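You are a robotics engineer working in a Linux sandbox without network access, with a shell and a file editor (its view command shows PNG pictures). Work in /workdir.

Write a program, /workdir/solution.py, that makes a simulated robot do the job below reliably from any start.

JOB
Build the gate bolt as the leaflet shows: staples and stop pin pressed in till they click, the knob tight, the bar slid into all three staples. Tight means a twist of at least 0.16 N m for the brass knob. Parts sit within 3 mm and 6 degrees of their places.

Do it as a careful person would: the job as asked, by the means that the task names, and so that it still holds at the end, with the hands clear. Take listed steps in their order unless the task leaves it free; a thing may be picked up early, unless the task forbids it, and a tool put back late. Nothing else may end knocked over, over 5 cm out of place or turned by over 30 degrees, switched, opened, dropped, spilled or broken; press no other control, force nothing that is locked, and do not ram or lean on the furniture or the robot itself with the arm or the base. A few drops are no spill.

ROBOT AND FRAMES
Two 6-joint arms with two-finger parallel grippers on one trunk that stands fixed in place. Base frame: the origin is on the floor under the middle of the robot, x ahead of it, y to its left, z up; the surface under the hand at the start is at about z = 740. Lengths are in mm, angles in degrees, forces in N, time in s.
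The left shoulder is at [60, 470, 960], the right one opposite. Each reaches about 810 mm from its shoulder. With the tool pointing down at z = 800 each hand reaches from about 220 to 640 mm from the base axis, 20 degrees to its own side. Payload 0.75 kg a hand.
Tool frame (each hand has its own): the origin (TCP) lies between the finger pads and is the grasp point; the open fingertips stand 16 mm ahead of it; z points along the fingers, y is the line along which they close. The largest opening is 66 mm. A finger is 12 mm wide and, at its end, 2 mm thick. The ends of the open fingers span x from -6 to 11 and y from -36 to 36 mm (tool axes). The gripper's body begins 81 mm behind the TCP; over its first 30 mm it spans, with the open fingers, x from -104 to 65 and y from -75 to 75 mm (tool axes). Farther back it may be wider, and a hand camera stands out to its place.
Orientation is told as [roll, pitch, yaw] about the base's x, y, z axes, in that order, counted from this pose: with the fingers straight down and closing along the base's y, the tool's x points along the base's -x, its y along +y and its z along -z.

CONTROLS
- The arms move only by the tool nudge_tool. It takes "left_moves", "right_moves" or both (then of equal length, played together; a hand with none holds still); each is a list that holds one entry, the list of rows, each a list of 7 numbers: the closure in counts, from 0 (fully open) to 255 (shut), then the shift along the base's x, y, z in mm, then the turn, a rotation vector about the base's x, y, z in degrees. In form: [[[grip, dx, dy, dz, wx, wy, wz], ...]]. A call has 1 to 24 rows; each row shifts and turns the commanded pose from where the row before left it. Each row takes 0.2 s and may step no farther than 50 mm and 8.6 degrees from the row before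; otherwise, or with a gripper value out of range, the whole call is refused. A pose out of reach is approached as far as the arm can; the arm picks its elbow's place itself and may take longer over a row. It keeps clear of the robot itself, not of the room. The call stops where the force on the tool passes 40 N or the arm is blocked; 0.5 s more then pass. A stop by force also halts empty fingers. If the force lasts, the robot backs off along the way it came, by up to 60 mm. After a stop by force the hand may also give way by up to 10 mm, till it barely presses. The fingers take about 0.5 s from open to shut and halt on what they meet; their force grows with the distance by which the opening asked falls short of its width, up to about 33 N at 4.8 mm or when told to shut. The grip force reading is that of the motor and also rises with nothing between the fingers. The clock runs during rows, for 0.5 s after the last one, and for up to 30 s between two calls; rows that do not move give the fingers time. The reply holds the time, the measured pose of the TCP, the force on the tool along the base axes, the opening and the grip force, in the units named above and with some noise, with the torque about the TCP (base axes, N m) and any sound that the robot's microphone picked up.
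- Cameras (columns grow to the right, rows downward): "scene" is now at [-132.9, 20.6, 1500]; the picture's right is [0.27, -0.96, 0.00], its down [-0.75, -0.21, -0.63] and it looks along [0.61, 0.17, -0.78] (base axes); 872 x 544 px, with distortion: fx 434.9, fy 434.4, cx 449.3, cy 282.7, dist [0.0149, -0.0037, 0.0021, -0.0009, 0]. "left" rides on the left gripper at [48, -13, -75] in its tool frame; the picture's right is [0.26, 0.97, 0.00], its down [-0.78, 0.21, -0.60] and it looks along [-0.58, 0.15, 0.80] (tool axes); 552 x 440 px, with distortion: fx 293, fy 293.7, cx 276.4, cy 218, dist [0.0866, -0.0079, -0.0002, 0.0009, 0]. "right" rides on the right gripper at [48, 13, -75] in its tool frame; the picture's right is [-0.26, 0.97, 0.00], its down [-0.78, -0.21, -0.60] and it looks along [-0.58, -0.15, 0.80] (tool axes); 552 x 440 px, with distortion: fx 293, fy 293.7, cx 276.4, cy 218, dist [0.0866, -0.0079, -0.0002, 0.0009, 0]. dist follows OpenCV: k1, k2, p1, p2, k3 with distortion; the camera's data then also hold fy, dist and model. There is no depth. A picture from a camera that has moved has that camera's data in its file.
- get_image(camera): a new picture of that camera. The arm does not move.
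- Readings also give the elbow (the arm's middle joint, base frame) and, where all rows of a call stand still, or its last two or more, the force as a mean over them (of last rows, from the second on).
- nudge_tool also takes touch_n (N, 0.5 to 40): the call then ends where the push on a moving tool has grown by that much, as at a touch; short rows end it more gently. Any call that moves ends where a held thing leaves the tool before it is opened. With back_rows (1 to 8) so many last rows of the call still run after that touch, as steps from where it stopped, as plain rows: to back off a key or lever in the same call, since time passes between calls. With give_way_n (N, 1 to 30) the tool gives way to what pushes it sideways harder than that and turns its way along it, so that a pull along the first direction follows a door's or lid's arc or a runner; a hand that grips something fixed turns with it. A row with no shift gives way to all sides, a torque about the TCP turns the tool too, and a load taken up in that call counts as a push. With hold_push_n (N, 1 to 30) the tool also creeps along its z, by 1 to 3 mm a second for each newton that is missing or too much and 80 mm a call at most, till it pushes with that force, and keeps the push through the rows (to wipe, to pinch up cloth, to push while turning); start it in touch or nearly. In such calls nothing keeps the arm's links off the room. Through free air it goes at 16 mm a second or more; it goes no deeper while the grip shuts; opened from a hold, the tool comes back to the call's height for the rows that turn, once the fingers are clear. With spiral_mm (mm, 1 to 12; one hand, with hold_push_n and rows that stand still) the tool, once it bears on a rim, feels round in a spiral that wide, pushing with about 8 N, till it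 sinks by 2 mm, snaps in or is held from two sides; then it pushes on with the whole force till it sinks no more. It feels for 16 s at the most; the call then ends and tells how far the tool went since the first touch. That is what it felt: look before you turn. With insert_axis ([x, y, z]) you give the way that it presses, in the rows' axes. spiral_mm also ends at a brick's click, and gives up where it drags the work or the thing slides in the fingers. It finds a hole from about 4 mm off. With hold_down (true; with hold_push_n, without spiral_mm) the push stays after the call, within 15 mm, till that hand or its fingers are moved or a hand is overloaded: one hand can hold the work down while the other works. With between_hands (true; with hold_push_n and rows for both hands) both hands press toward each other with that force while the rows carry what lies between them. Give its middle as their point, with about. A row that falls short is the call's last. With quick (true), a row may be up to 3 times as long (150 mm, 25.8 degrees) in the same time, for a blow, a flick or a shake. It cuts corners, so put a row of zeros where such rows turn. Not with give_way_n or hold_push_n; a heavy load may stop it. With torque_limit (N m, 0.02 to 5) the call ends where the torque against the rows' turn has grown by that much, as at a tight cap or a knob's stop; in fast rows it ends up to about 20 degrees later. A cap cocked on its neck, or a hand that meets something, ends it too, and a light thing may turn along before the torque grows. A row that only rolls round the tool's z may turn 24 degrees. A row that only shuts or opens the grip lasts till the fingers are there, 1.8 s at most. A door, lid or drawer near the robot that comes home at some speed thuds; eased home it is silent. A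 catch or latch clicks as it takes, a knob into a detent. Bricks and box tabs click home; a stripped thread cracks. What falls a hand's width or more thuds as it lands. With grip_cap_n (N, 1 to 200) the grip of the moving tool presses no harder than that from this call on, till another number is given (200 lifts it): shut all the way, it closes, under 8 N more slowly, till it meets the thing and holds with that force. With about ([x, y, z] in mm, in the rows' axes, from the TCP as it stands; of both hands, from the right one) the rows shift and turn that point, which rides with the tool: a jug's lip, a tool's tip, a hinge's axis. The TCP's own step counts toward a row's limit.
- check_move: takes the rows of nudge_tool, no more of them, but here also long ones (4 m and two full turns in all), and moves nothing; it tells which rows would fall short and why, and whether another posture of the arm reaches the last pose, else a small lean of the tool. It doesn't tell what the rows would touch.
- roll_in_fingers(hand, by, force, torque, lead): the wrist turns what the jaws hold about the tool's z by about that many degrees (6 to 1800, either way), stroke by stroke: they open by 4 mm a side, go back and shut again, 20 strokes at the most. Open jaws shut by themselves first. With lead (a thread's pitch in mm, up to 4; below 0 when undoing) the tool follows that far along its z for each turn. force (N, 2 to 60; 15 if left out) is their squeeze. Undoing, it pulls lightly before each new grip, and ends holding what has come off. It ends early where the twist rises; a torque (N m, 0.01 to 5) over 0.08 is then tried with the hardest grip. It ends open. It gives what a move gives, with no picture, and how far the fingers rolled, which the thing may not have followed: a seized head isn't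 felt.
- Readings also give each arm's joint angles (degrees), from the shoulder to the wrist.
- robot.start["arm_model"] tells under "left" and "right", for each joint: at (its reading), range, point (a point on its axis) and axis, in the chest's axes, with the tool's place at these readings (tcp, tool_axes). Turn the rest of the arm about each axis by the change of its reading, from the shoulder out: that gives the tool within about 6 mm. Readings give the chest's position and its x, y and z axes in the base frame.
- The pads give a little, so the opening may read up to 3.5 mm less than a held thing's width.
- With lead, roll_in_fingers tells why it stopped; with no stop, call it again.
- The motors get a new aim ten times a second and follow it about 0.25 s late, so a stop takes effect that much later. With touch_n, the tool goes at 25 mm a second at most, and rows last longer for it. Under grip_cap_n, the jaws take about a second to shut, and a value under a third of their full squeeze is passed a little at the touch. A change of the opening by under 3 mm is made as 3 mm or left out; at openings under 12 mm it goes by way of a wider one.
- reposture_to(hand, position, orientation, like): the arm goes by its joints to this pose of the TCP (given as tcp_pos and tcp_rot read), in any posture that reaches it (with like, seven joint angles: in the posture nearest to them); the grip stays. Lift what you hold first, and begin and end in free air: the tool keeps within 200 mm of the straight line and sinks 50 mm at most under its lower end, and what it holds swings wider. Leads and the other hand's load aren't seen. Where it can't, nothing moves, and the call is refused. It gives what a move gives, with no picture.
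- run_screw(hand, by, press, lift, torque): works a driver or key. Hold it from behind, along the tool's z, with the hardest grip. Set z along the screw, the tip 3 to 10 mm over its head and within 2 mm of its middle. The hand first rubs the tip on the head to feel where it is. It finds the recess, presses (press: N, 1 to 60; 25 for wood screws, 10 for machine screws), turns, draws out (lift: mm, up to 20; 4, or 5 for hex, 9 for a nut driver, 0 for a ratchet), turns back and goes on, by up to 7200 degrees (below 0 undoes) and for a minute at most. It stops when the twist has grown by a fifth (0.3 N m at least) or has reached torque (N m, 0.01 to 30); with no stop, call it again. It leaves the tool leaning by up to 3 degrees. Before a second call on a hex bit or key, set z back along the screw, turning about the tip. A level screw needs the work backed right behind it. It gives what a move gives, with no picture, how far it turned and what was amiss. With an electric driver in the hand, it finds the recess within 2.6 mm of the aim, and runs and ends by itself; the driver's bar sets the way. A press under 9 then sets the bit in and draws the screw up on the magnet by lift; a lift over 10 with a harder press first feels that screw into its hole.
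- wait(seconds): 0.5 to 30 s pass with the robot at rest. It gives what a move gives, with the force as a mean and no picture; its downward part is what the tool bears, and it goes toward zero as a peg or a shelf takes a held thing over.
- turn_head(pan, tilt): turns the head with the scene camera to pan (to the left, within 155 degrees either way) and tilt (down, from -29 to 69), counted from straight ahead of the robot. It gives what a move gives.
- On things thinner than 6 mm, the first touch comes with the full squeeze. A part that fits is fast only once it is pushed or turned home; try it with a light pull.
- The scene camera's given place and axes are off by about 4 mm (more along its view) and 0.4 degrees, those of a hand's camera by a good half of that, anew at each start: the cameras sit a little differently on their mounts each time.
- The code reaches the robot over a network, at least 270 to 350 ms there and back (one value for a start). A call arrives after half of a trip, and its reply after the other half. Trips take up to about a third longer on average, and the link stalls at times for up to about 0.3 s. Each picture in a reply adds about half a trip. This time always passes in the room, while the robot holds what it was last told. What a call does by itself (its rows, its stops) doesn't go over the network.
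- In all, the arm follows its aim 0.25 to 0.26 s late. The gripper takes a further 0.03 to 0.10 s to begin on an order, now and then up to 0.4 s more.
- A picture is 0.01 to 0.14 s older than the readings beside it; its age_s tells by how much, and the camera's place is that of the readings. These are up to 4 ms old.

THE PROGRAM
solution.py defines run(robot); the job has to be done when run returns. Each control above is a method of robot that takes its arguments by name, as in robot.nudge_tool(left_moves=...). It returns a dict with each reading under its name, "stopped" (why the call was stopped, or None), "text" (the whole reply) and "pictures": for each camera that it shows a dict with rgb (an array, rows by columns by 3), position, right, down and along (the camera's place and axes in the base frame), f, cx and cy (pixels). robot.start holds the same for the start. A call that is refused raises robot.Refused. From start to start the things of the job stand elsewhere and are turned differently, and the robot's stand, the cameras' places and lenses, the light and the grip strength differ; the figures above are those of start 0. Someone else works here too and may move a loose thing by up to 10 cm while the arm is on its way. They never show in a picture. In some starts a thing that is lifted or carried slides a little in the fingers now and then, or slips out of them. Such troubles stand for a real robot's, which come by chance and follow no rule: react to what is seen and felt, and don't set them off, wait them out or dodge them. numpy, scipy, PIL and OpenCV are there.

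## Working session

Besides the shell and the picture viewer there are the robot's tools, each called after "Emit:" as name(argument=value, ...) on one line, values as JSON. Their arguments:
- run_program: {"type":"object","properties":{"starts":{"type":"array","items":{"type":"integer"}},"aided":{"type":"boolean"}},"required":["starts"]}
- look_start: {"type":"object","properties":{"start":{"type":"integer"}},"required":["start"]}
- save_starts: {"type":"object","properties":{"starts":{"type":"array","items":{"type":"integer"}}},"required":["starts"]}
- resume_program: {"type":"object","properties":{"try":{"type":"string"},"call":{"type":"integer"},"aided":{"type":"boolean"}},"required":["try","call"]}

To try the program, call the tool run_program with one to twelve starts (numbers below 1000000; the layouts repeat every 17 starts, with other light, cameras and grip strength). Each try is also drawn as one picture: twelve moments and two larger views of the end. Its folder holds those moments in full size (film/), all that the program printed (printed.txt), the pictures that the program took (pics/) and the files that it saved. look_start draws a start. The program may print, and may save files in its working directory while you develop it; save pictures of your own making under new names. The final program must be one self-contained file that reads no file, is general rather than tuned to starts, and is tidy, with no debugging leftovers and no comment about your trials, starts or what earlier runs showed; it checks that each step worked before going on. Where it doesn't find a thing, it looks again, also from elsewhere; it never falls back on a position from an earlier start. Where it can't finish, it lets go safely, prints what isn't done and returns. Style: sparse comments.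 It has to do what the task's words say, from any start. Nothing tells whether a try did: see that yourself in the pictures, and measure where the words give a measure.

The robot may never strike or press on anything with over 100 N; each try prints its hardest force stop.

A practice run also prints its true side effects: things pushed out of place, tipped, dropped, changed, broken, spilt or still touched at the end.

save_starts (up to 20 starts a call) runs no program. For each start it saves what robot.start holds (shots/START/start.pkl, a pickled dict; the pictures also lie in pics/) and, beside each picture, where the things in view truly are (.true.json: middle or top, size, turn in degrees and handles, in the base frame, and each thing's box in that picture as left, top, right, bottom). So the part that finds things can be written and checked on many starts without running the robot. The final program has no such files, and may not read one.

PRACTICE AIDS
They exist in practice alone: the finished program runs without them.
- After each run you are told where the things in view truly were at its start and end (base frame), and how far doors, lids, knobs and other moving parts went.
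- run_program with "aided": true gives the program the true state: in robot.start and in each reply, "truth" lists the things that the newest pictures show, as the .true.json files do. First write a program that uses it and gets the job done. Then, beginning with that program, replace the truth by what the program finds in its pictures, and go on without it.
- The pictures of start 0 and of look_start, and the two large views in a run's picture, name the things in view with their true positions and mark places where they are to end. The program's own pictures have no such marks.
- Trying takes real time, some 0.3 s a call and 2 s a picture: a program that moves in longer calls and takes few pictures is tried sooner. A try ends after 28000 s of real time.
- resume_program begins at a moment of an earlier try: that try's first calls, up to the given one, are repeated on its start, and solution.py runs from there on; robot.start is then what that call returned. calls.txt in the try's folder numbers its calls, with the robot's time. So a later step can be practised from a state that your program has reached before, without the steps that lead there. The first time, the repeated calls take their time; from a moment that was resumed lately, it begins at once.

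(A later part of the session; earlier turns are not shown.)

View /workdir/v/m0.png

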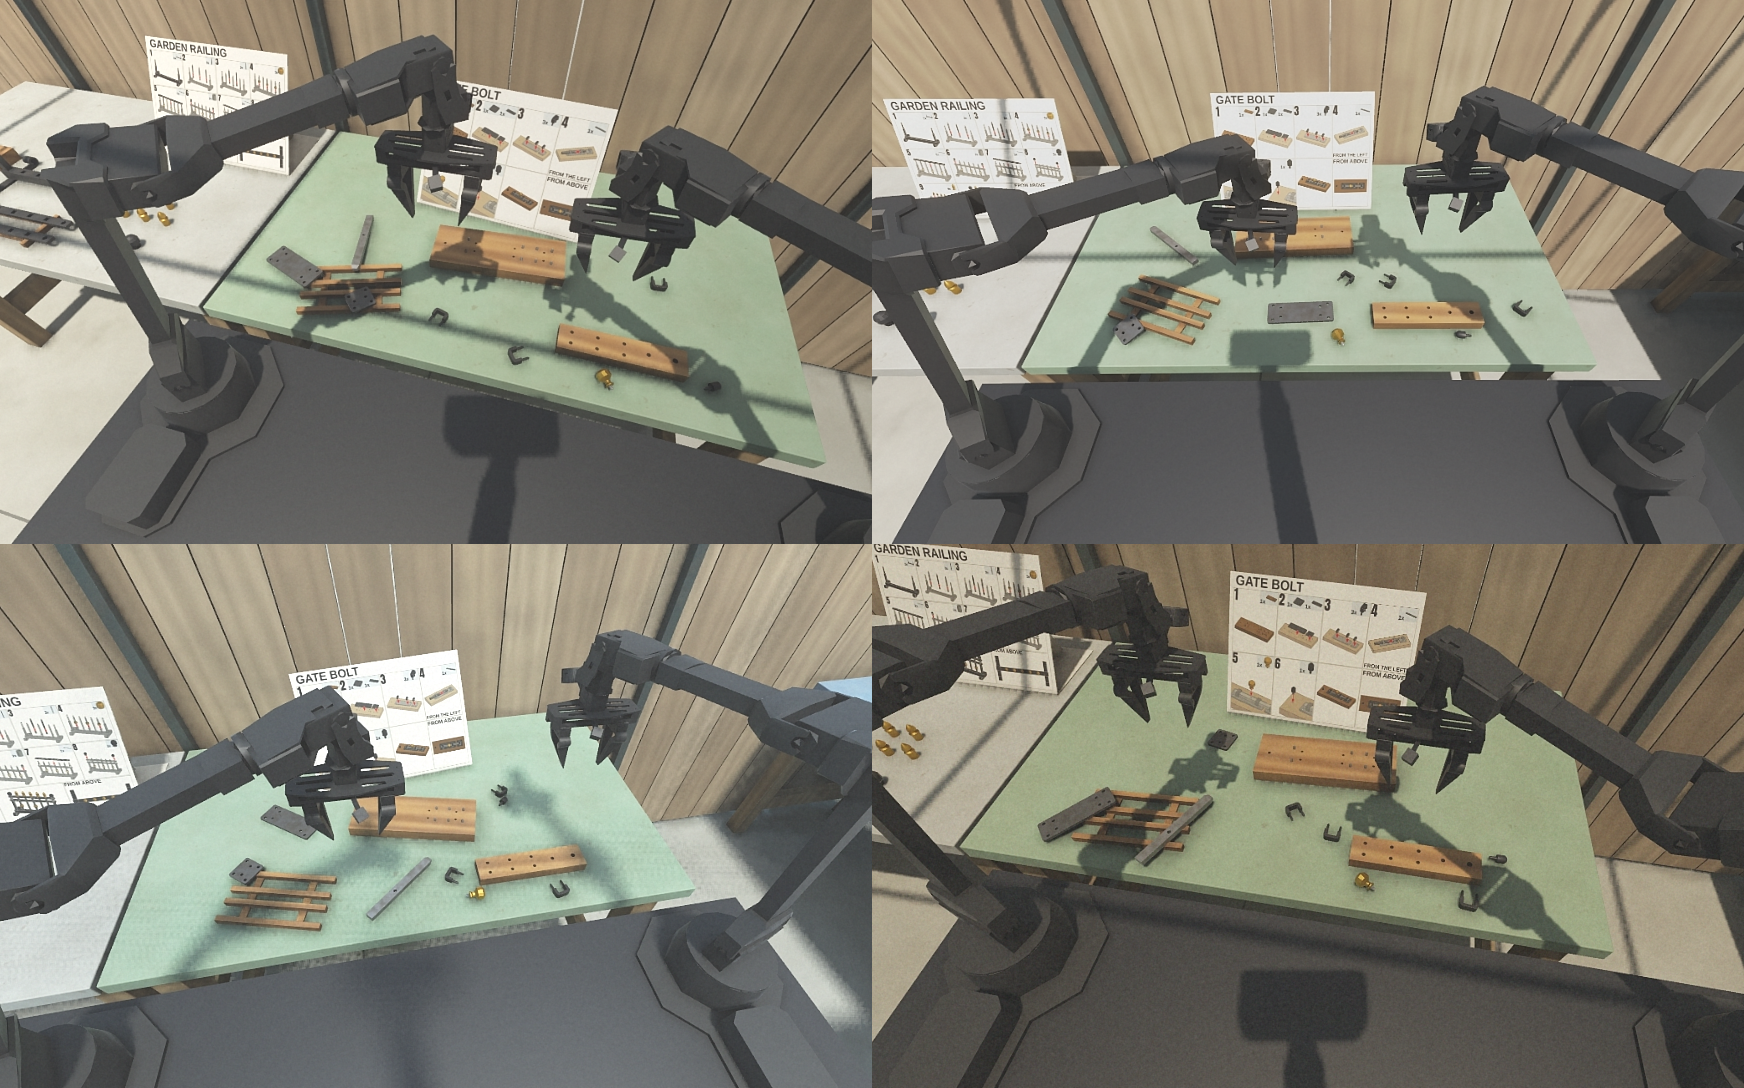

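View /workdir/v/m8.png

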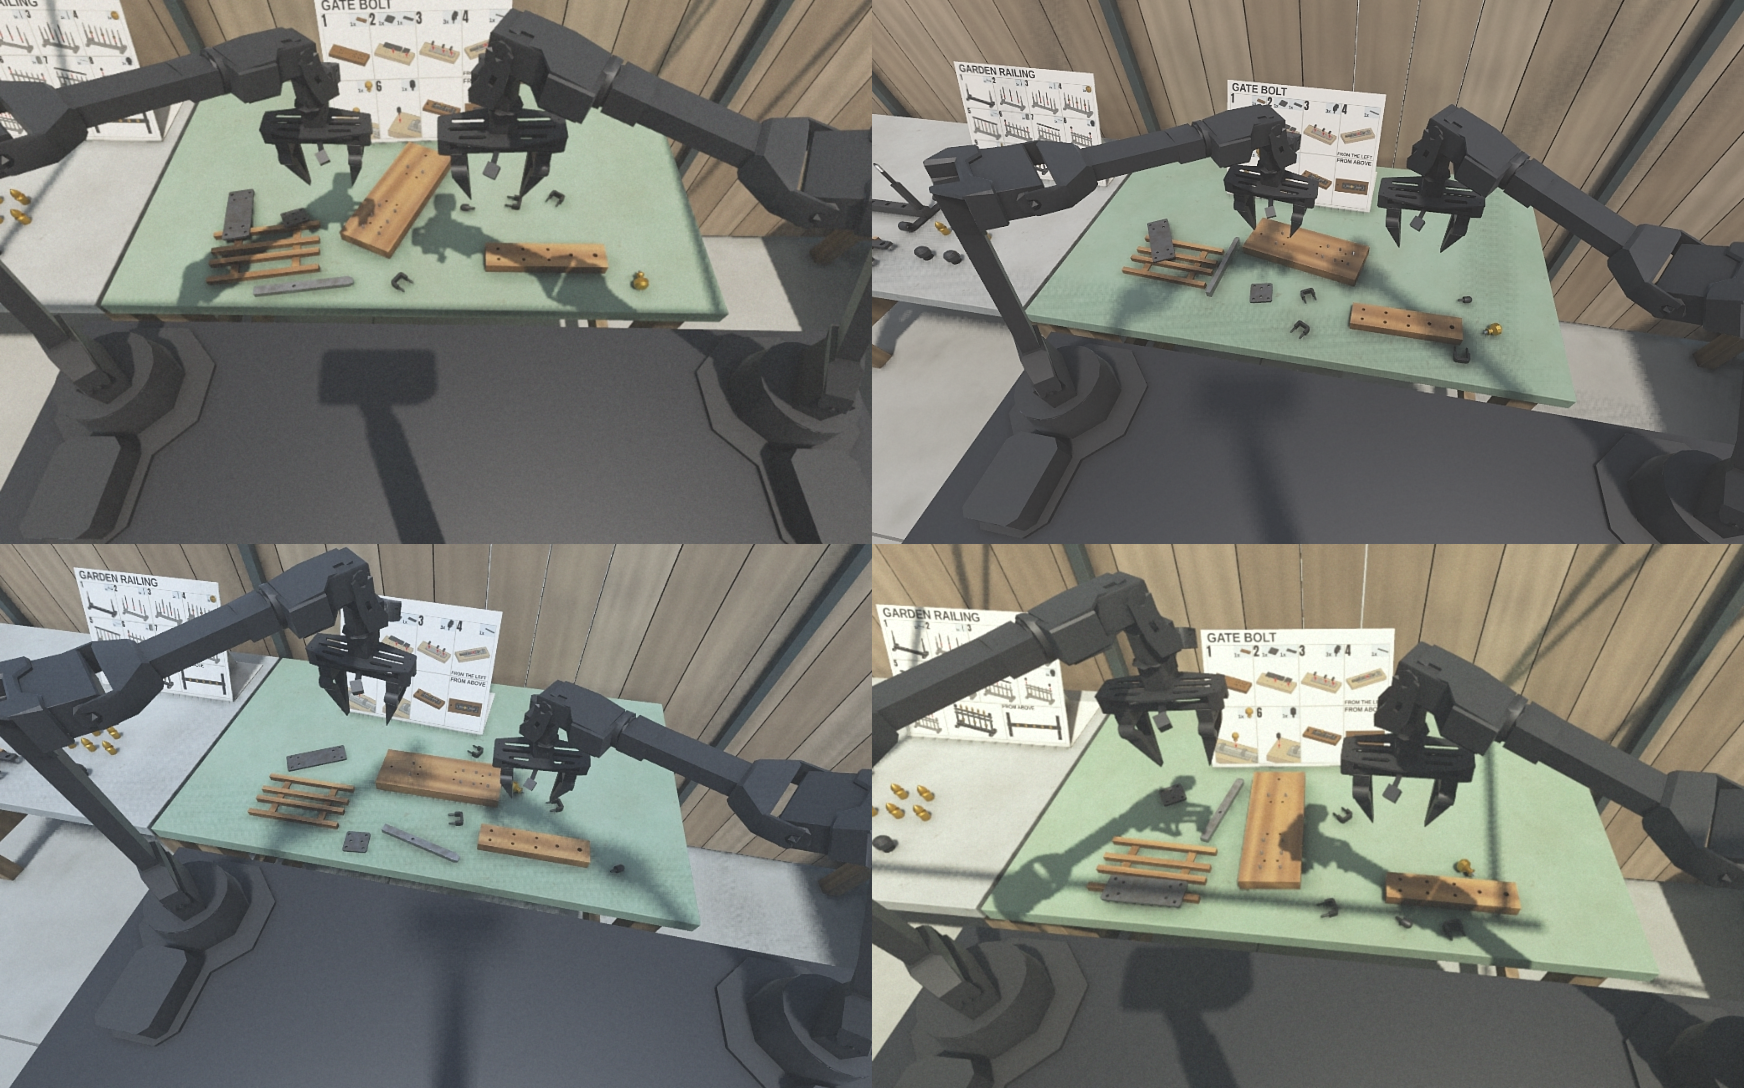

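```bash
cd /workdir; cat > lib0.py <<'E'
import numpy as np, cv2, pickle, os
from scipy.spatial.transform import Rotation as Rot
R0=np.diag([-1.,1,-1])
def rpy2R(r): return Rot.from_euler('xyz',r,degrees=True).as_matrix()@R0
def R2rpy(R): return Rot.from_matrix(R@R0).as_euler('xyz',degrees=True)
def rv(v): return Rot.from_rotvec(np.radians(v)).as_matrix()
def vr(R): return np.degrees(Rot.from_matrix(R).as_rotvec())
class Arm:
    def __init__(s,robot,hand):
        s.r=robot;s.h=hand;s.g=0;s.last=robot.start
    def pose(s,o=None):
        o=o or s.last
        return np.array(o[s.h+'_tcp_pos'],float),rpy2R(o[s.h+'_tcp_rot'])
    def rows(s,rows,**k):
        s.last=s.r.nudge_tool(**{s.h+'_moves':[[[float(x) for x in r] for r in rows]]},**k); return s.last
    def go(s,p,R=None,step=30,astep=7,**k):
        p0,Rr=s.pose()
        if R is None:R=Rr
        d=np.array(p,float)-p0;w=vr(R@Rr.T)
        n=int(max(1,np.ceil(np.linalg.norm(d)/step),np.ceil(np.linalg.norm(w)/astep)))
        m=n
        while m>0:
            c=min(m,24);m-=c
            o=s.rows([[s.g,*(d/n),*(w/n)]]*c,**k)
            if o['stopped']:print('STOP',o['stopped']);break
        return o
E
cat > solution.py <<'E'
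import sys,os
sys.path.insert(0,'/workdir')
from lib0 import *
def run(robot):
    print(os.getcwd(), __file__)
    print(robot.start.keys())
    print(robot.start.get('truth'))
    L=Arm(robot,'left');R=Arm(robot,'right')
    o=R.go([300,-450,1000],rpy2R([0,0,0]));print(o['text']);print(o.keys(),o['pictures'].keys())
    o=L.go([300,450,1000],rpy2R([0,0,0]));print(o['text'])
    o=robot.get_image(camera='scene');print(o['text']);print(o.keys())
    for p,r in [([560,200,980],[0,-30,0]),([600,200,960],[0,-35,0]),([620,130,960],[0,-35,0]),([620,60,960],[0,-35,0]),([620,60,880],[0,-35,0]),([620,130,880],[0,-35,0]),([620,200,880],[0,-35,0])]:
        o=L.go(p,rpy2R(r));print(p,r,o['left_tcp_pos'],o['left_tcp_rot'],o['stopped'])
        robot.get_image(camera='left')
E
```

```text
(no output)
```

Emit:
run_program(starts=[3], aided=true)

```text
start 3: the program ran to its end; ended at 21 s after 17 calls; force stops 0; side effects: none; picture: runs/003_start3/film.png
truly, at the start (base frame, mm): oak show board middle [587.0, 124.0, 758.0], turned -87.0 degrees; back plate middle [360.0, 586.0, 755.0], turned 135.0 degrees; keeper plate middle [626.0, 372.0, 742.0], turned -104.0 degrees; slide bar middle [358.0, 379.0, 760.0], turned -25.0 degrees; guide staple middle [445.0, 164.0, 747.0], turned -145.0 degrees; guide staple middle [305.0, -180.0, 747.0], turned -6.0 degrees; guide staple middle [409.0, 81.0, 747.0], turned -5.0 degrees; brass knob middle [304.0, 4.0, 753.0], turned -123.0 degrees; stop pin middle [403.0, -235.0, 748.0], turned -90.0 degrees; staple rack middle [370.0, -80.0, 752.0], turned -90.0 degrees; plate rest middle [373.0, 467.0, 747.0], turned -87.0 degrees
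truly, at the end (base frame, mm): oak show board middle [587.0, 124.0, 758.0], turned -87.0 degrees; back plate middle [360.0, 586.0, 755.0], turned 135.0 degrees; keeper plate middle [626.0, 372.0, 742.0], turned -104.0 degrees; slide bar middle [358.0, 379.0, 760.0], turned -25.0 degrees; guide staple middle [445.0, 164.0, 747.0], turned -145.0 degrees; guide staple middle [305.0, -180.0, 747.0], turned -6.0 degrees; guide staple middle [409.0, 81.0, 747.0], turned -5.0 degrees; brass knob middle [304.0, 4.0, 753.0], turned -123.0 degrees; stop pin middle [403.0, -235.0, 748.0], turned -90.0 degrees; leaflet middle [809.0, 177.0, 873.0], turned -92.0 degrees; plate rest middle [373.0, 467.0, 747.0], turned -87.0 degrees; staple rack middle [370.0, -80.0, 752.0], turned -90.0 degrees
]
left_tcp_rot: [0.4, 1.0, -0.1]
left_wrist_force: [-0.3, -0.1, 0.1]
left_moment: [-0.04, -0.05, -0.01]
left_opening: 66.1
left_grasp_force: 0.1
left_joint angles: [18.1, 4.3, 0.0, 97.1, 0.0, 79.8, 17.9]
left_elbow: [137.9, 445.0, 1254.9]
right_tcp_pos: [300.7, -449.0, 1008.4]
right_tcp_rot: [1.0, 0.0, -0.2]
right_wrist_force: [7.1, 1.0, 1.7]
right_moment: [-0.1, -0.14, -0.1]
right_opening: 66.1
right_grasp_force: 0.1
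right_joint angles: [4.2, -21.4, 0.0, 121.5, 1.0, 79.8, 4.1]
right_elbow: [5.8, -473.8, 1260.9]
right joints allow a turn about the tool's z of: [170.0, -170.0]
chest position: [0.0, -0.0, 959.8]
chest axes: [[1.0, 0.0, 0.0], [0.0, 1.0, 0.0], [0.0, 0.0, 1.0]]
head pan, tilt: [10.0, 53.5]
dict_keys(['stopped', 'text', 't', 'left_tcp_pos', 'left_tcp_rot', 'left_wrist_force', 'left_moment', 'left_opening', 'left_grasp_force', 'left_joint angles', 'left_elbow', 'right_tcp_pos', 'right_tcp_rot', 'right_wrist_force', 'right_moment', 'right_opening', 'right_grasp_force', 'right_joint angles', 'right_elbow', "right joints allow a turn about the tool's z of", 'chest position', 'chest axes', 'head pan, tilt', 'truth', 'pictures']) dict_keys([])
t: 5.4
left_tcp_pos: [302.1, 446.4, 1002.5]
left_tcp_rot: [-0.3, -0.1, 0.2]
left_wrist_force: [6.4, -1.2, 2.5]
left_moment: [-0.03, -0.12, 0.09]
left_opening: 66.1
left_grasp_force: 0.0
left_joint angles: [5.3, -20.9, 0.0, 122.2, 0.3, 78.5, 5.4]
left_elbow: [9.0, 474.8, 1262.0]
right_tcp_pos: [300.3, -449.0, 1008.2]
right_tcp_rot: [1.1, 0.0, -0.1]
right_wrist_force: [6.7, 1.9, 1.6]
right_moment: [-0.11, -0.12, -0.06]
right_opening: 66.1
right_grasp_force: 0.0
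right_joint angles: [4.1, -21.5, 0.0, 121.6, 1.1, 79.8, 4.0]
right_elbow: [5.8, -473.8, 1260.9]
left joints allow a turn about the tool's z of: [180.0, -170.0]
chest position: [0.0, -0.0, 959.8]
chest axes: [[1.0, 0.0, 0.0], [0.0, 1.0, 0.0], [0.0, 0.0, 1.0]]
head pan, tilt: [10.0, 53.5]
taken
dict_keys(['stopped', 'text', 'taken', 'truth', 'pictures'])
[560, 200, 980] [0, -30, 0] [554.4, 206.8, 971.4] [0.9, -29.5, -0.6] None
[600, 200, 960] [0, -35, 0] [598.8, 197.3, 959.1] [0.2, -34.7, -0.5] None
[620, 130, 960] [0, -35, 0] [623.5, 132.0, 959.3] [-0.2, -35.5, 0.4] None
[620, 60, 960] [0, -35, 0] [620.0, 94.7, 955.0] [0.4, -34.8, -0.2] None
[620, 60, 880] [0, -35, 0] [619.6, 70.8, 899.0] [0.1, -35.3, -0.4] None
[620, 130, 880] [0, -35, 0] [617.9, 128.9, 866.5] [0.6, -34.4, -0.3] None
[620, 200, 880] [0, -35, 0] [620.4, 199.2, 884.1] [-0.5, -35.0, 0.8] None
```

```bash
cd /workdir; ls -R runs/003_start3; head -c 1500 runs/003_start3/printed.txt; cat runs/003_start3/calls.txt | cut -c1-250
```

```text
runs/003_start3:
calls.txt
film
film.png
pics
printed.txt
solution.py

runs/003_start3/film:
00_0s.png
01_0s.png
02_5s.png
03_5s.png
04_6s.png
05_6s.png
06_11s.png
07_11s.png
08_17s.png
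09_17s.png
10_21s.png
11_21s.png

runs/003_start3/pics:
000_left.json
000_left.png
000_right.json
000_right.png
000_scene.json
000_scene.png
004_scene.json
004_scene.png
006_left.json
006_left.png
009_left.json
009_left.png
011_left.json
011_left.png
013_left.json
013_left.png
016_left.json
016_left.png
018_left.json
018_left.png
020_left.json
020_left.png
/workdir/runs/003_start3 solution.py
dict_keys(['stopped', 'text', 't', 'left_tcp_pos', 'left_tcp_rot', 'left_wrist_force', 'left_moment', 'left_opening', 'left_grasp_force', 'left_joint angles', 'left_elbow', 'right_tcp_pos', 'right_tcp_rot', 'right_wrist_force', 'right_moment', 'right_opening', 'right_grasp_force', 'right_joint angles', 'right_elbow', 'chest position', 'chest axes', 'head pan, tilt', 'truth', 'pictures', 'arm_model'])
[{'name': 'oak show board', 'centre': [587.0, 124.0, 758.0], 'size': [300.0, 116.0, 37.0], 'yaw': -87.0, 'tilt': 0, 'foot_top_z': [740.0, 777.0]}, {'name': 'back plate', 'centre': [360.0, 586.0, 755.0], 'size': [150.0, 54.0, 5.0], 'yaw': 135.0, 'tilt': 9, 'foot_top_z': [740.0, 769.0]}, {'name': 'keeper plate', 'centre': [626.0, 372.0, 742.0], 'size': [52.0, 54.0, 5.0], 'yaw': -104.0, 'tilt': 0, 'foot_top_z': [740.0, 745.0]}, {'name': 'slide bar', 'centre': [358.0, 379.0, 760.0], 'size': [190.0, 18.0, 12.0], 'yaw': -25.0, 'tilt': 0, 'foot_top_z': [754.0, 766.0]}, {'name': 'guide staple', 'centre': [445.0, 164.0, 747.0], 'size': [14.0, 32.0, 34.0], 'yaw': -145.0, 'tilt': 90, 'foot_top_z': [740.0, 754.0]}, {'name': 'guide staple', 'centre': [305.0, -180.0, 747.0], 'size': [14.0, 32.0, 34.0], 'yaw': -6.0, 'tilt': 90, 'foot_top_z': [740.0, 754.0]}, {'name': 'guide staple', 'centre': [409.0, 81.0, 747.0], 'size': [14.0, 32.0, 34.0], 'yaw': -5.0, 'tilt': 90, 'foot_top_z': [740.0, 754.0]}, {'name':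 'brass knob', 'centre': [304.0, 4.0, 753.0], 'size': 1 3.5 s nudge_tool
2 5.4 s nudge_tool
3 5.7 s get_image
4 9.1 s nudge_tool
5 9.5 s get_image
6 10.9 s nudge_tool
7 11.2 s get_image
8 12.9 s nudge_tool
9 13.4 s get_image
10 14.8 s nudge_tool
11 15.1 s get_image
12 16.7 s nudge_tool
13 17.1 s get_image
14 18.8 s nudge_tool
15 19.1 s get_image
16 20.7 s nudge_tool
17 21.1 s get_image
```

View /workdir/runs/003_start3/film.png

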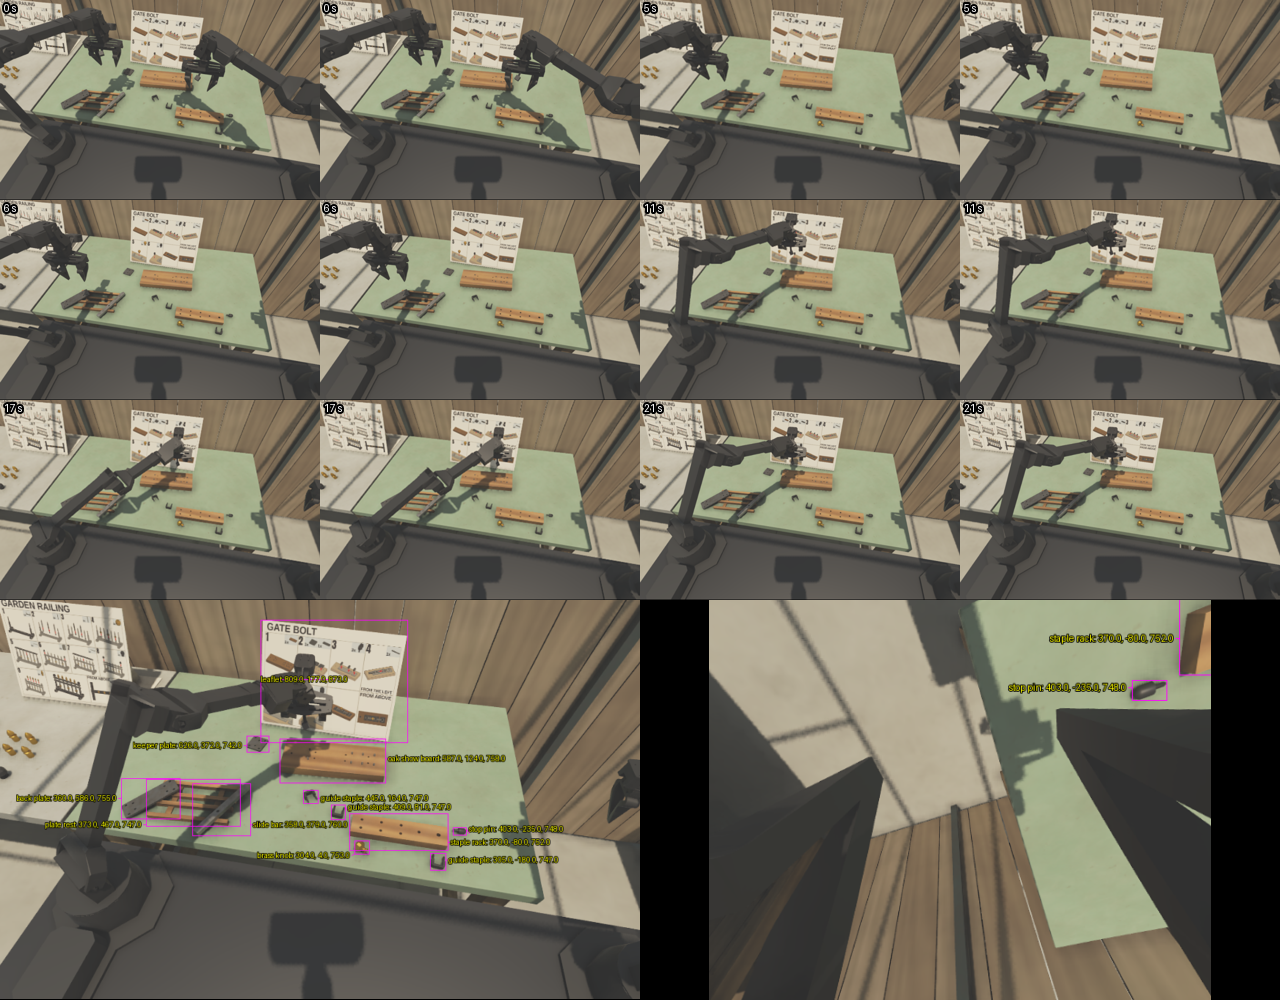

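```bash
cd /workdir; cat > mont.py <<'E'
import sys,cv2,numpy as np
# usage: mont.py out cols scale [rot] files...
out=sys.argv[1];cols=int(sys.argv[2]);sc=float(sys.argv[3]);fs=sys.argv[4:]
rot=False
if fs[0]=='rot':rot=True;fs=fs[1:]
ims=[]
for f in fs:
    i=cv2.imread(f)
    if rot:i=i[::-1,::-1].copy()
    i=cv2.resize(i,None,fx=sc,fy=sc,interpolation=cv2.INTER_CUBIC if sc>1 else cv2.INTER_AREA)
    cv2.putText(i,f.split('/')[-1][:-4],(3,14),0,.5,(0,0,255),1)
    ims.append(i)
H=max(i.shape[0] for i in ims);W=max(i.shape[1] for i in ims)
ims=[np.pad(i,((0,H-i.shape[0]),(0,W-i.shape[1]),(0,0))) for i in ims]
while len(ims)%cols:ims.append(np.zeros_like(ims[0]))
cv2.imwrite(out,np.vstack([np.hstack(ims[k:k+cols]) for k in range(0,len(ims),cols)]))
E
python3 mont.py v/a.png 3 1 rot runs/003_start3/pics/0{09,11,13,16,18,20}_left.png
```

```text
(no output)
```

View /workdir/v/a.png

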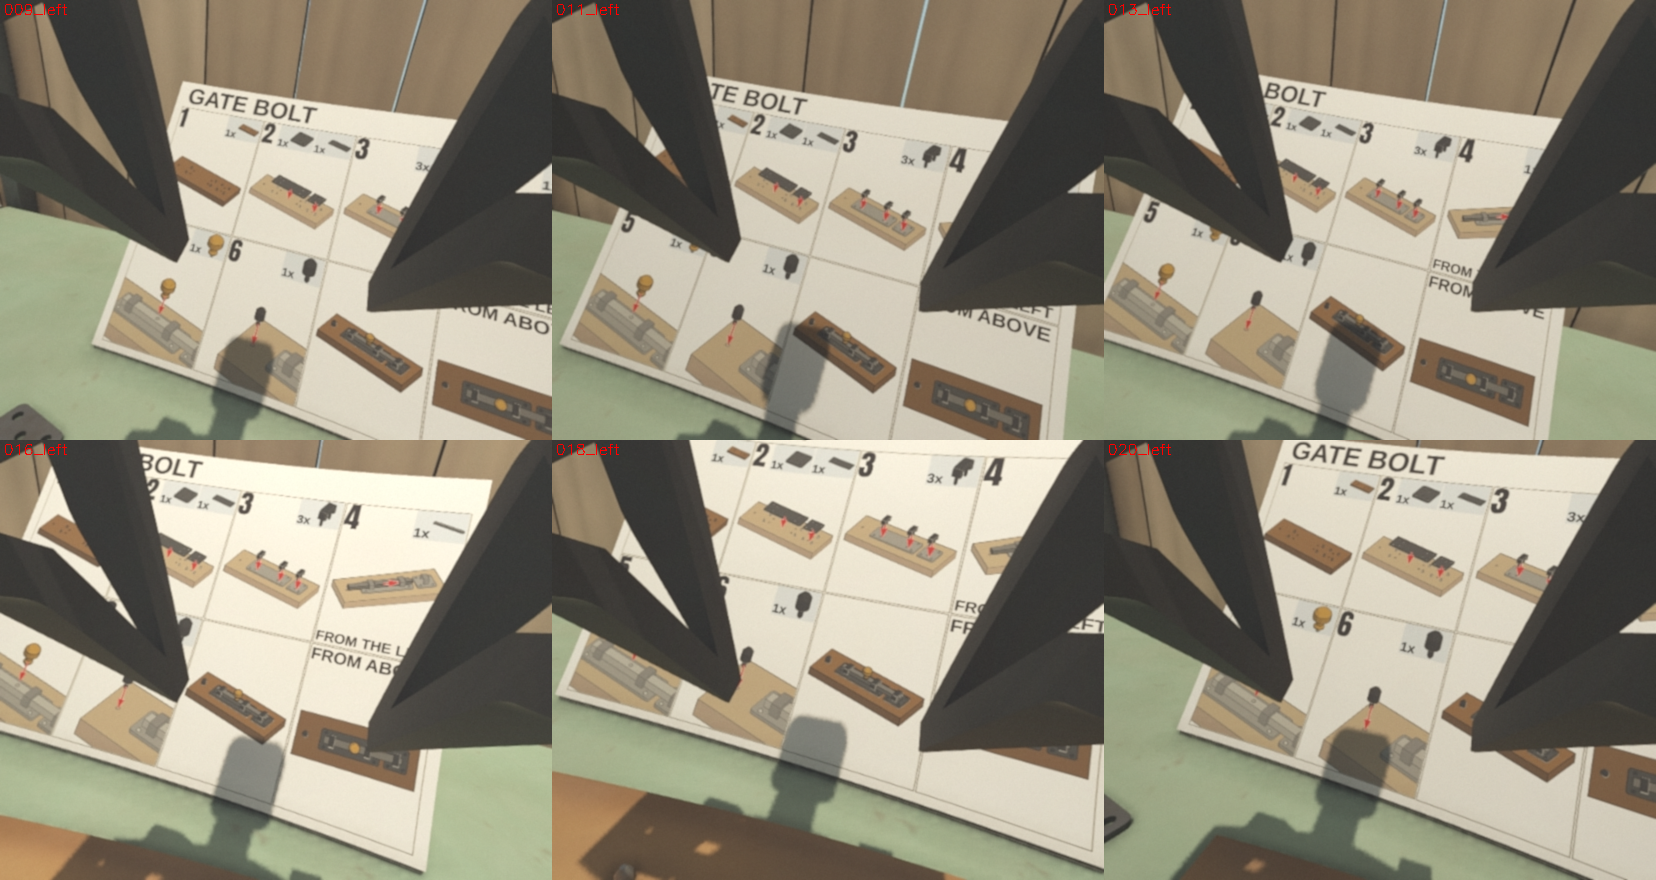

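```bash
cd /workdir; cat >> lib0.py <<'E'
CAM={'left':(np.array([48,-13,-75.]),np.array([-.58,.15,.8])),'right':(np.array([48,13,-75.]),np.array([-.58,-.15,.8]))}
def look(A,target,dist,rpy,up=0.0):
    R=rpy2R(rpy);c,a=CAM[A.h]
    d=-c/np.linalg.norm(c)+np.array([up,0,0]);d/=np.linalg.norm(d)
    p=np.array(target)-R@(c+d*dist)
    o=A.go(p,R);o=A.go(p,R)
    print('look',target,dist,rpy,np.round(p),o[A.h+'_tcp_pos'],o[A.h+'_tcp_rot'],o['stopped'])
    return A.r.get_image(camera=A.h)
E
cat > solution.py <<'E'
import sys,os
sys.path.insert(0,'/workdir')
from lib0 import *
def run(robot):
    L=Arm(robot,'left');R=Arm(robot,'right')
    o=R.go([300,-450,1000],rpy2R([0,0,0]))
    L.go([560,250,980],rpy2R([0,-35,0]))
    def lf(y,z): return [809+(z-873)*.3-(y-177)*-.035,y,z]
    for y,z in [(310,930),(225,930),(135,930),(60,930),(60,830),(135,830),(225,830),(310,830)]:
        look(L,lf(y,z),150,[0,-45,-10 if y>150 else -25],up=.15)
    L.go([560,250,950],rpy2R([0,0,0]))
    for y in (220,150,80,20):
        look(L,[587,y,770],170,[0,0,-20],up=.2)
    for y in (20,80,150,220):
        look(L,[587,y,770],150,[0,-25,-20],up=.2)
    for t in ([626,372,745],[360,586,755],[358,379,760],[445,164,747],[409,81,747],[304,4,753]):
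        L.go([*L.pose()[0][:2],880])
        look(L,t,160,[0,10,0],up=.2)
        look(L,t,140,[0,-25,-30],up=.1)
    L.go([300,400,1000],rpy2R([0,0,0]))
    for t in ([403,-235,748],[370,-150,764],[370,-50,764],[305,-180,747]):
        R.go([t[0],t[1],900])
        look(R,t,160,[0,10,0],up=.2)
        look(R,t,140,[0,-25,30],up=.1)
E
```

```text
(no output)
```

Emit:
run_program(starts=[3])

```text
start 3: the program ran to its end; ended at 157 s after 122 calls; force stops 0; side effects: none; picture: runs/004_start3/film.png
truly, at the start (base frame, mm): oak show board middle [587.0, 124.0, 758.0], turned -87.0 degrees; back plate middle [360.0, 586.0, 755.0], turned 135.0 degrees; keeper plate middle [626.0, 372.0, 742.0], turned -104.0 degrees; slide bar middle [358.0, 379.0, 760.0], turned -25.0 degrees; guide staple middle [445.0, 164.0, 747.0], turned -145.0 degrees; guide staple middle [305.0, -180.0, 747.0], turned -6.0 degrees; guide staple middle [409.0, 81.0, 747.0], turned -5.0 degrees; brass knob middle [304.0, 4.0, 753.0], turned -123.0 degrees; stop pin middle [403.0, -235.0, 748.0], turned -90.0 degrees; staple rack middle [370.0, -80.0, 752.0], turned -90.0 degrees; plate rest middle [373.0, 467.0, 747.0], turned -87.0 degrees
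truly, at the end (base frame, mm): oak show board middle [587.0, 124.0, 758.0], turned -87.0 degrees; back plate middle [360.0, 586.0, 755.0], turned 135.0 degrees; keeper plate middle [626.0, 372.0, 742.0], turned -104.0 degrees; slide bar middle [358.0, 379.0, 760.0], turned -25.0 degrees; guide staple middle [445.0, 164.0, 747.0], turned -145.0 degrees; guide staple middle [305.0, -180.0, 747.0], turned -6.0 degrees; guide staple middle [409.0, 81.0, 747.0], turned -5.0 degrees; brass knob middle [304.0, 4.0, 753.0], turned -123.0 degrees; stop pin middle [403.0, -235.0, 748.0], turned -90.0 degrees; staple rack middle [370.0, -80.0, 752.0], turned -90.0 degrees; plate rest middle [373.0, 467.0, 747.0], turned -87.0 degrees
0] [569.  12. 851.] [563.0, 147.9, 837.2] [0.6, 0.9, -20.4] None
look [587, 20, 770] 150 [0, -25, -20] [553.  21. 824.] [554.2, 17.6, 832.4] [-0.1, -26.0, -20.1] None
look [587, 80, 770] 150 [0, -25, -20] [553.  81. 824.] [554.4, 83.7, 823.7] [-0.3, -25.2, -19.4] None
look [587, 150, 770] 150 [0, -25, -20] [553. 151. 824.] [550.3, 148.6, 823.4] [-0.2, -25.0, -20.4] None
look [587, 220, 770] 150 [0, -25, -20] [553. 221. 824.] [553.5, 222.8, 826.9] [0.0, -25.4, -20.1] None
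look [626, 372, 745] 160 [0, 10, 0] [628. 360. 817.] [628.5, 346.9, 848.5] [-0.8, 5.1, -1.5] None
look [626, 372, 745] 140 [0, -25, -30] [592. 382. 782.] [586.7, 386.3, 771.6] [-0.7, -23.9, -29.2] None
look [360, 586, 755] 160 [0, 10, 0] [362. 574. 827.] [363.0, 574.9, 835.2] [0.3, 8.9, 0.5] None
look [360, 586, 755] 140 [0, -25, -30] [326. 596. 792.] [325.7, 594.2, 790.6] [-0.1, -25.1, -30.3] None
look [358, 379, 760] 160 [0, 10, 0] [360. 367. 832.] [360.4, 367.0, 833.1] [0.1, 10.3, 0.6] None
look [358, 379, 760] 140 [0, -25, -30] [324. 389. 797.] [324.1, 388.9, 796.5] [0.0, -24.7, -30.0] None
look [445, 164, 747] 160 [0, 10, 0] [447. 152. 819.] [447.3, 151.2, 819.7] [0.4, 10.3, 0.3] None
look [445, 164, 747] 140 [0, -25, -30] [411. 174. 784.] [411.4, 173.8, 784.8] [-0.1, -25.2, -30.3] None
look [409, 81, 747] 160 [0, 10, 0] [411.  69. 819.] [410.3, 63.1, 823.4] [-0.6, 9.6, 0.0] None
look [409, 81, 747] 140 [0, -25, -30] [375.  91. 784.] [374.5, 91.6, 783.4] [-0.1, -25.3, -30.2] None
look [304, 4, 753] 160 [0, 10, 0] [306.  -8. 825.] [303.5, -14.0, 829.8] [-0.7, 9.7, 0.0] None
look [304, 4, 753] 140 [0, -25, -30] [270.  14. 790.] [270.8, 14.1, 790.0] [-0.2, -25.1, -30.1] None
look [403, -235, 748] 160 [0, 10, 0] [ 405. -223.  820.] [405.0, -222.6, 820.2] [0.1, 9.9, -0.1] None
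look [403, -235, 748] 140 [0, -25, 30] [ 369. -245.  785.] [369.1, -245.1, 784.6] [0.0, -25.1, 30.4] None
look [370, -150, 764] 160 [0, 10, 0] [ 372. -138.  836.] [372.2, -137.2, 837.2] [-0.2, 10.1, -1.0] None
look [370, -150, 764] 140 [0, -25, 30] [ 336. -160.  801.] [336.0, -160.1, 800.5] [0.0, -25.2, 30.1] None
look [370, -50, 764] 160 [0, 10, 0] [372. -38. 836.] [373.3, -36.6, 837.4] [0.0, 10.1, -0.5] None
look [370, -50, 764] 140 [0, -25, 30] [336. -60. 801.] [336.0, -60.2, 800.1] [-0.1, -24.9, 30.3] None
look [305, -180, 747] 160 [0, 10, 0] [ 307. -168.  819.] [306.1, -167.3, 819.0] [-0.1, 10.2, -0.6] None
look [305, -180, 747] 140 [0, -25, 30] [ 271. -190.  784.] [270.4, -189.6, 783.7] [0.3, -25.2, 30.3] None
```

```bash
cd /workdir; head -20 runs/004_start3/printed.txt; F=($(ls runs/004_start3/pics/*.png | grep -v /000_)); echo ${#F[@]}; python3 mont.py v/a.png 3 1.15 rot ${F[@]:0:8};python3 mont.py v/b.png 3 1.15 rot ${F[@]:8:8}
```

```text
look [830.755, 310, 930] 150 [0, -45, -10] [778. 309. 962.] [770.4, 302.5, 957.3] [-1.2, -44.9, -9.1] None
look [827.78, 225, 930] 150 [0, -45, -10] [775. 224. 962.] [770.4, 300.9, 958.0] [-0.6, -44.9, -9.6] None
look [824.63, 135, 930] 150 [0, -45, -25] [773. 148. 962.] [767.8, 288.0, 941.7] [-0.2, -43.9, -10.9] None
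look [822.005, 60, 930] 150 [0, -45, -25] [771.  73. 962.] [765.0, 276.0, 955.0] [-0.5, -45.0, -11.6] None
look [792.005, 60, 830] 150 [0, -45, -25] [741.  73. 862.] [753.9, 226.1, 936.5] [-0.2, -45.4, -15.0] None
look [794.63, 135, 830] 150 [0, -45, -25] [743. 148. 862.] [748.8, 180.8, 915.2] [-0.7, -47.8, -20.4] None
look [797.78, 225, 830] 150 [0, -45, -10] [745. 224. 862.] [742.3, 234.1, 838.5] [0.9, -42.2, -9.5] None
look [800.755, 310, 830] 150 [0, -45, -10] [748. 309. 862.] [747.3, 309.1, 862.4] [-0.7, -45.3, -9.6] None
look [587, 220, 770] 170 [0, 0, -20] [569. 212. 851.] [566.5, 212.3, 846.9] [-0.2, 0.6, -20.0] None
look [587, 150, 770] 170 [0, 0, -20] [569. 142. 851.] [567.4, 152.2, 849.9] [0.2, 0.0, -20.9] None
look [587, 80, 770] 170 [0, 0, -20] [569.  72. 851.] [564.7, 150.5, 837.7] [0.4, 1.0, -20.8] None
look [587, 20, 770] 170 [0, 0, -20] [569.  12. 851.] [563.0, 147.9, 837.2] [0.6, 0.9, -20.4] None
look [587, 20, 770] 150 [0, -25, -20] [553.  21. 824.] [554.2, 17.6, 832.4] [-0.1, -26.0, -20.1] None
look [587, 80, 770] 150 [0, -25, -20] [553.  81. 824.] [554.4, 83.7, 823.7] [-0.3, -25.2, -19.4] None
look [587, 150, 770] 150 [0, -25, -20] [553. 151. 824.] [550.3, 148.6, 823.4] [-0.2, -25.0, -20.4] None
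look [587, 220, 770] 150 [0, -25, -20] [553. 221. 824.] [553.5, 222.8, 826.9] [0.0, -25.4, -20.1] None
look [626, 372, 745] 160 [0, 10, 0] [628. 360. 817.] [628.5, 346.9, 848.5] [-0.8, 5.1, -1.5] None
look [626, 372, 745] 140 [0, -25, -30] [592. 382. 782.] [586.7, 386.3, 771.6] [-0.7, -23.9, -29.2] None
look [360, 586, 755] 160 [0, 10, 0] [362. 574. 827.] [363.0, 574.9, 835.2] [0.3, 8.9, 0.5] None
look [360, 586, 755] 140 [0, -25, -30] [326. 596. 792.] [325.7, 594.2, 790.6] [-0.1, -25.1, -30.3] None
36
```

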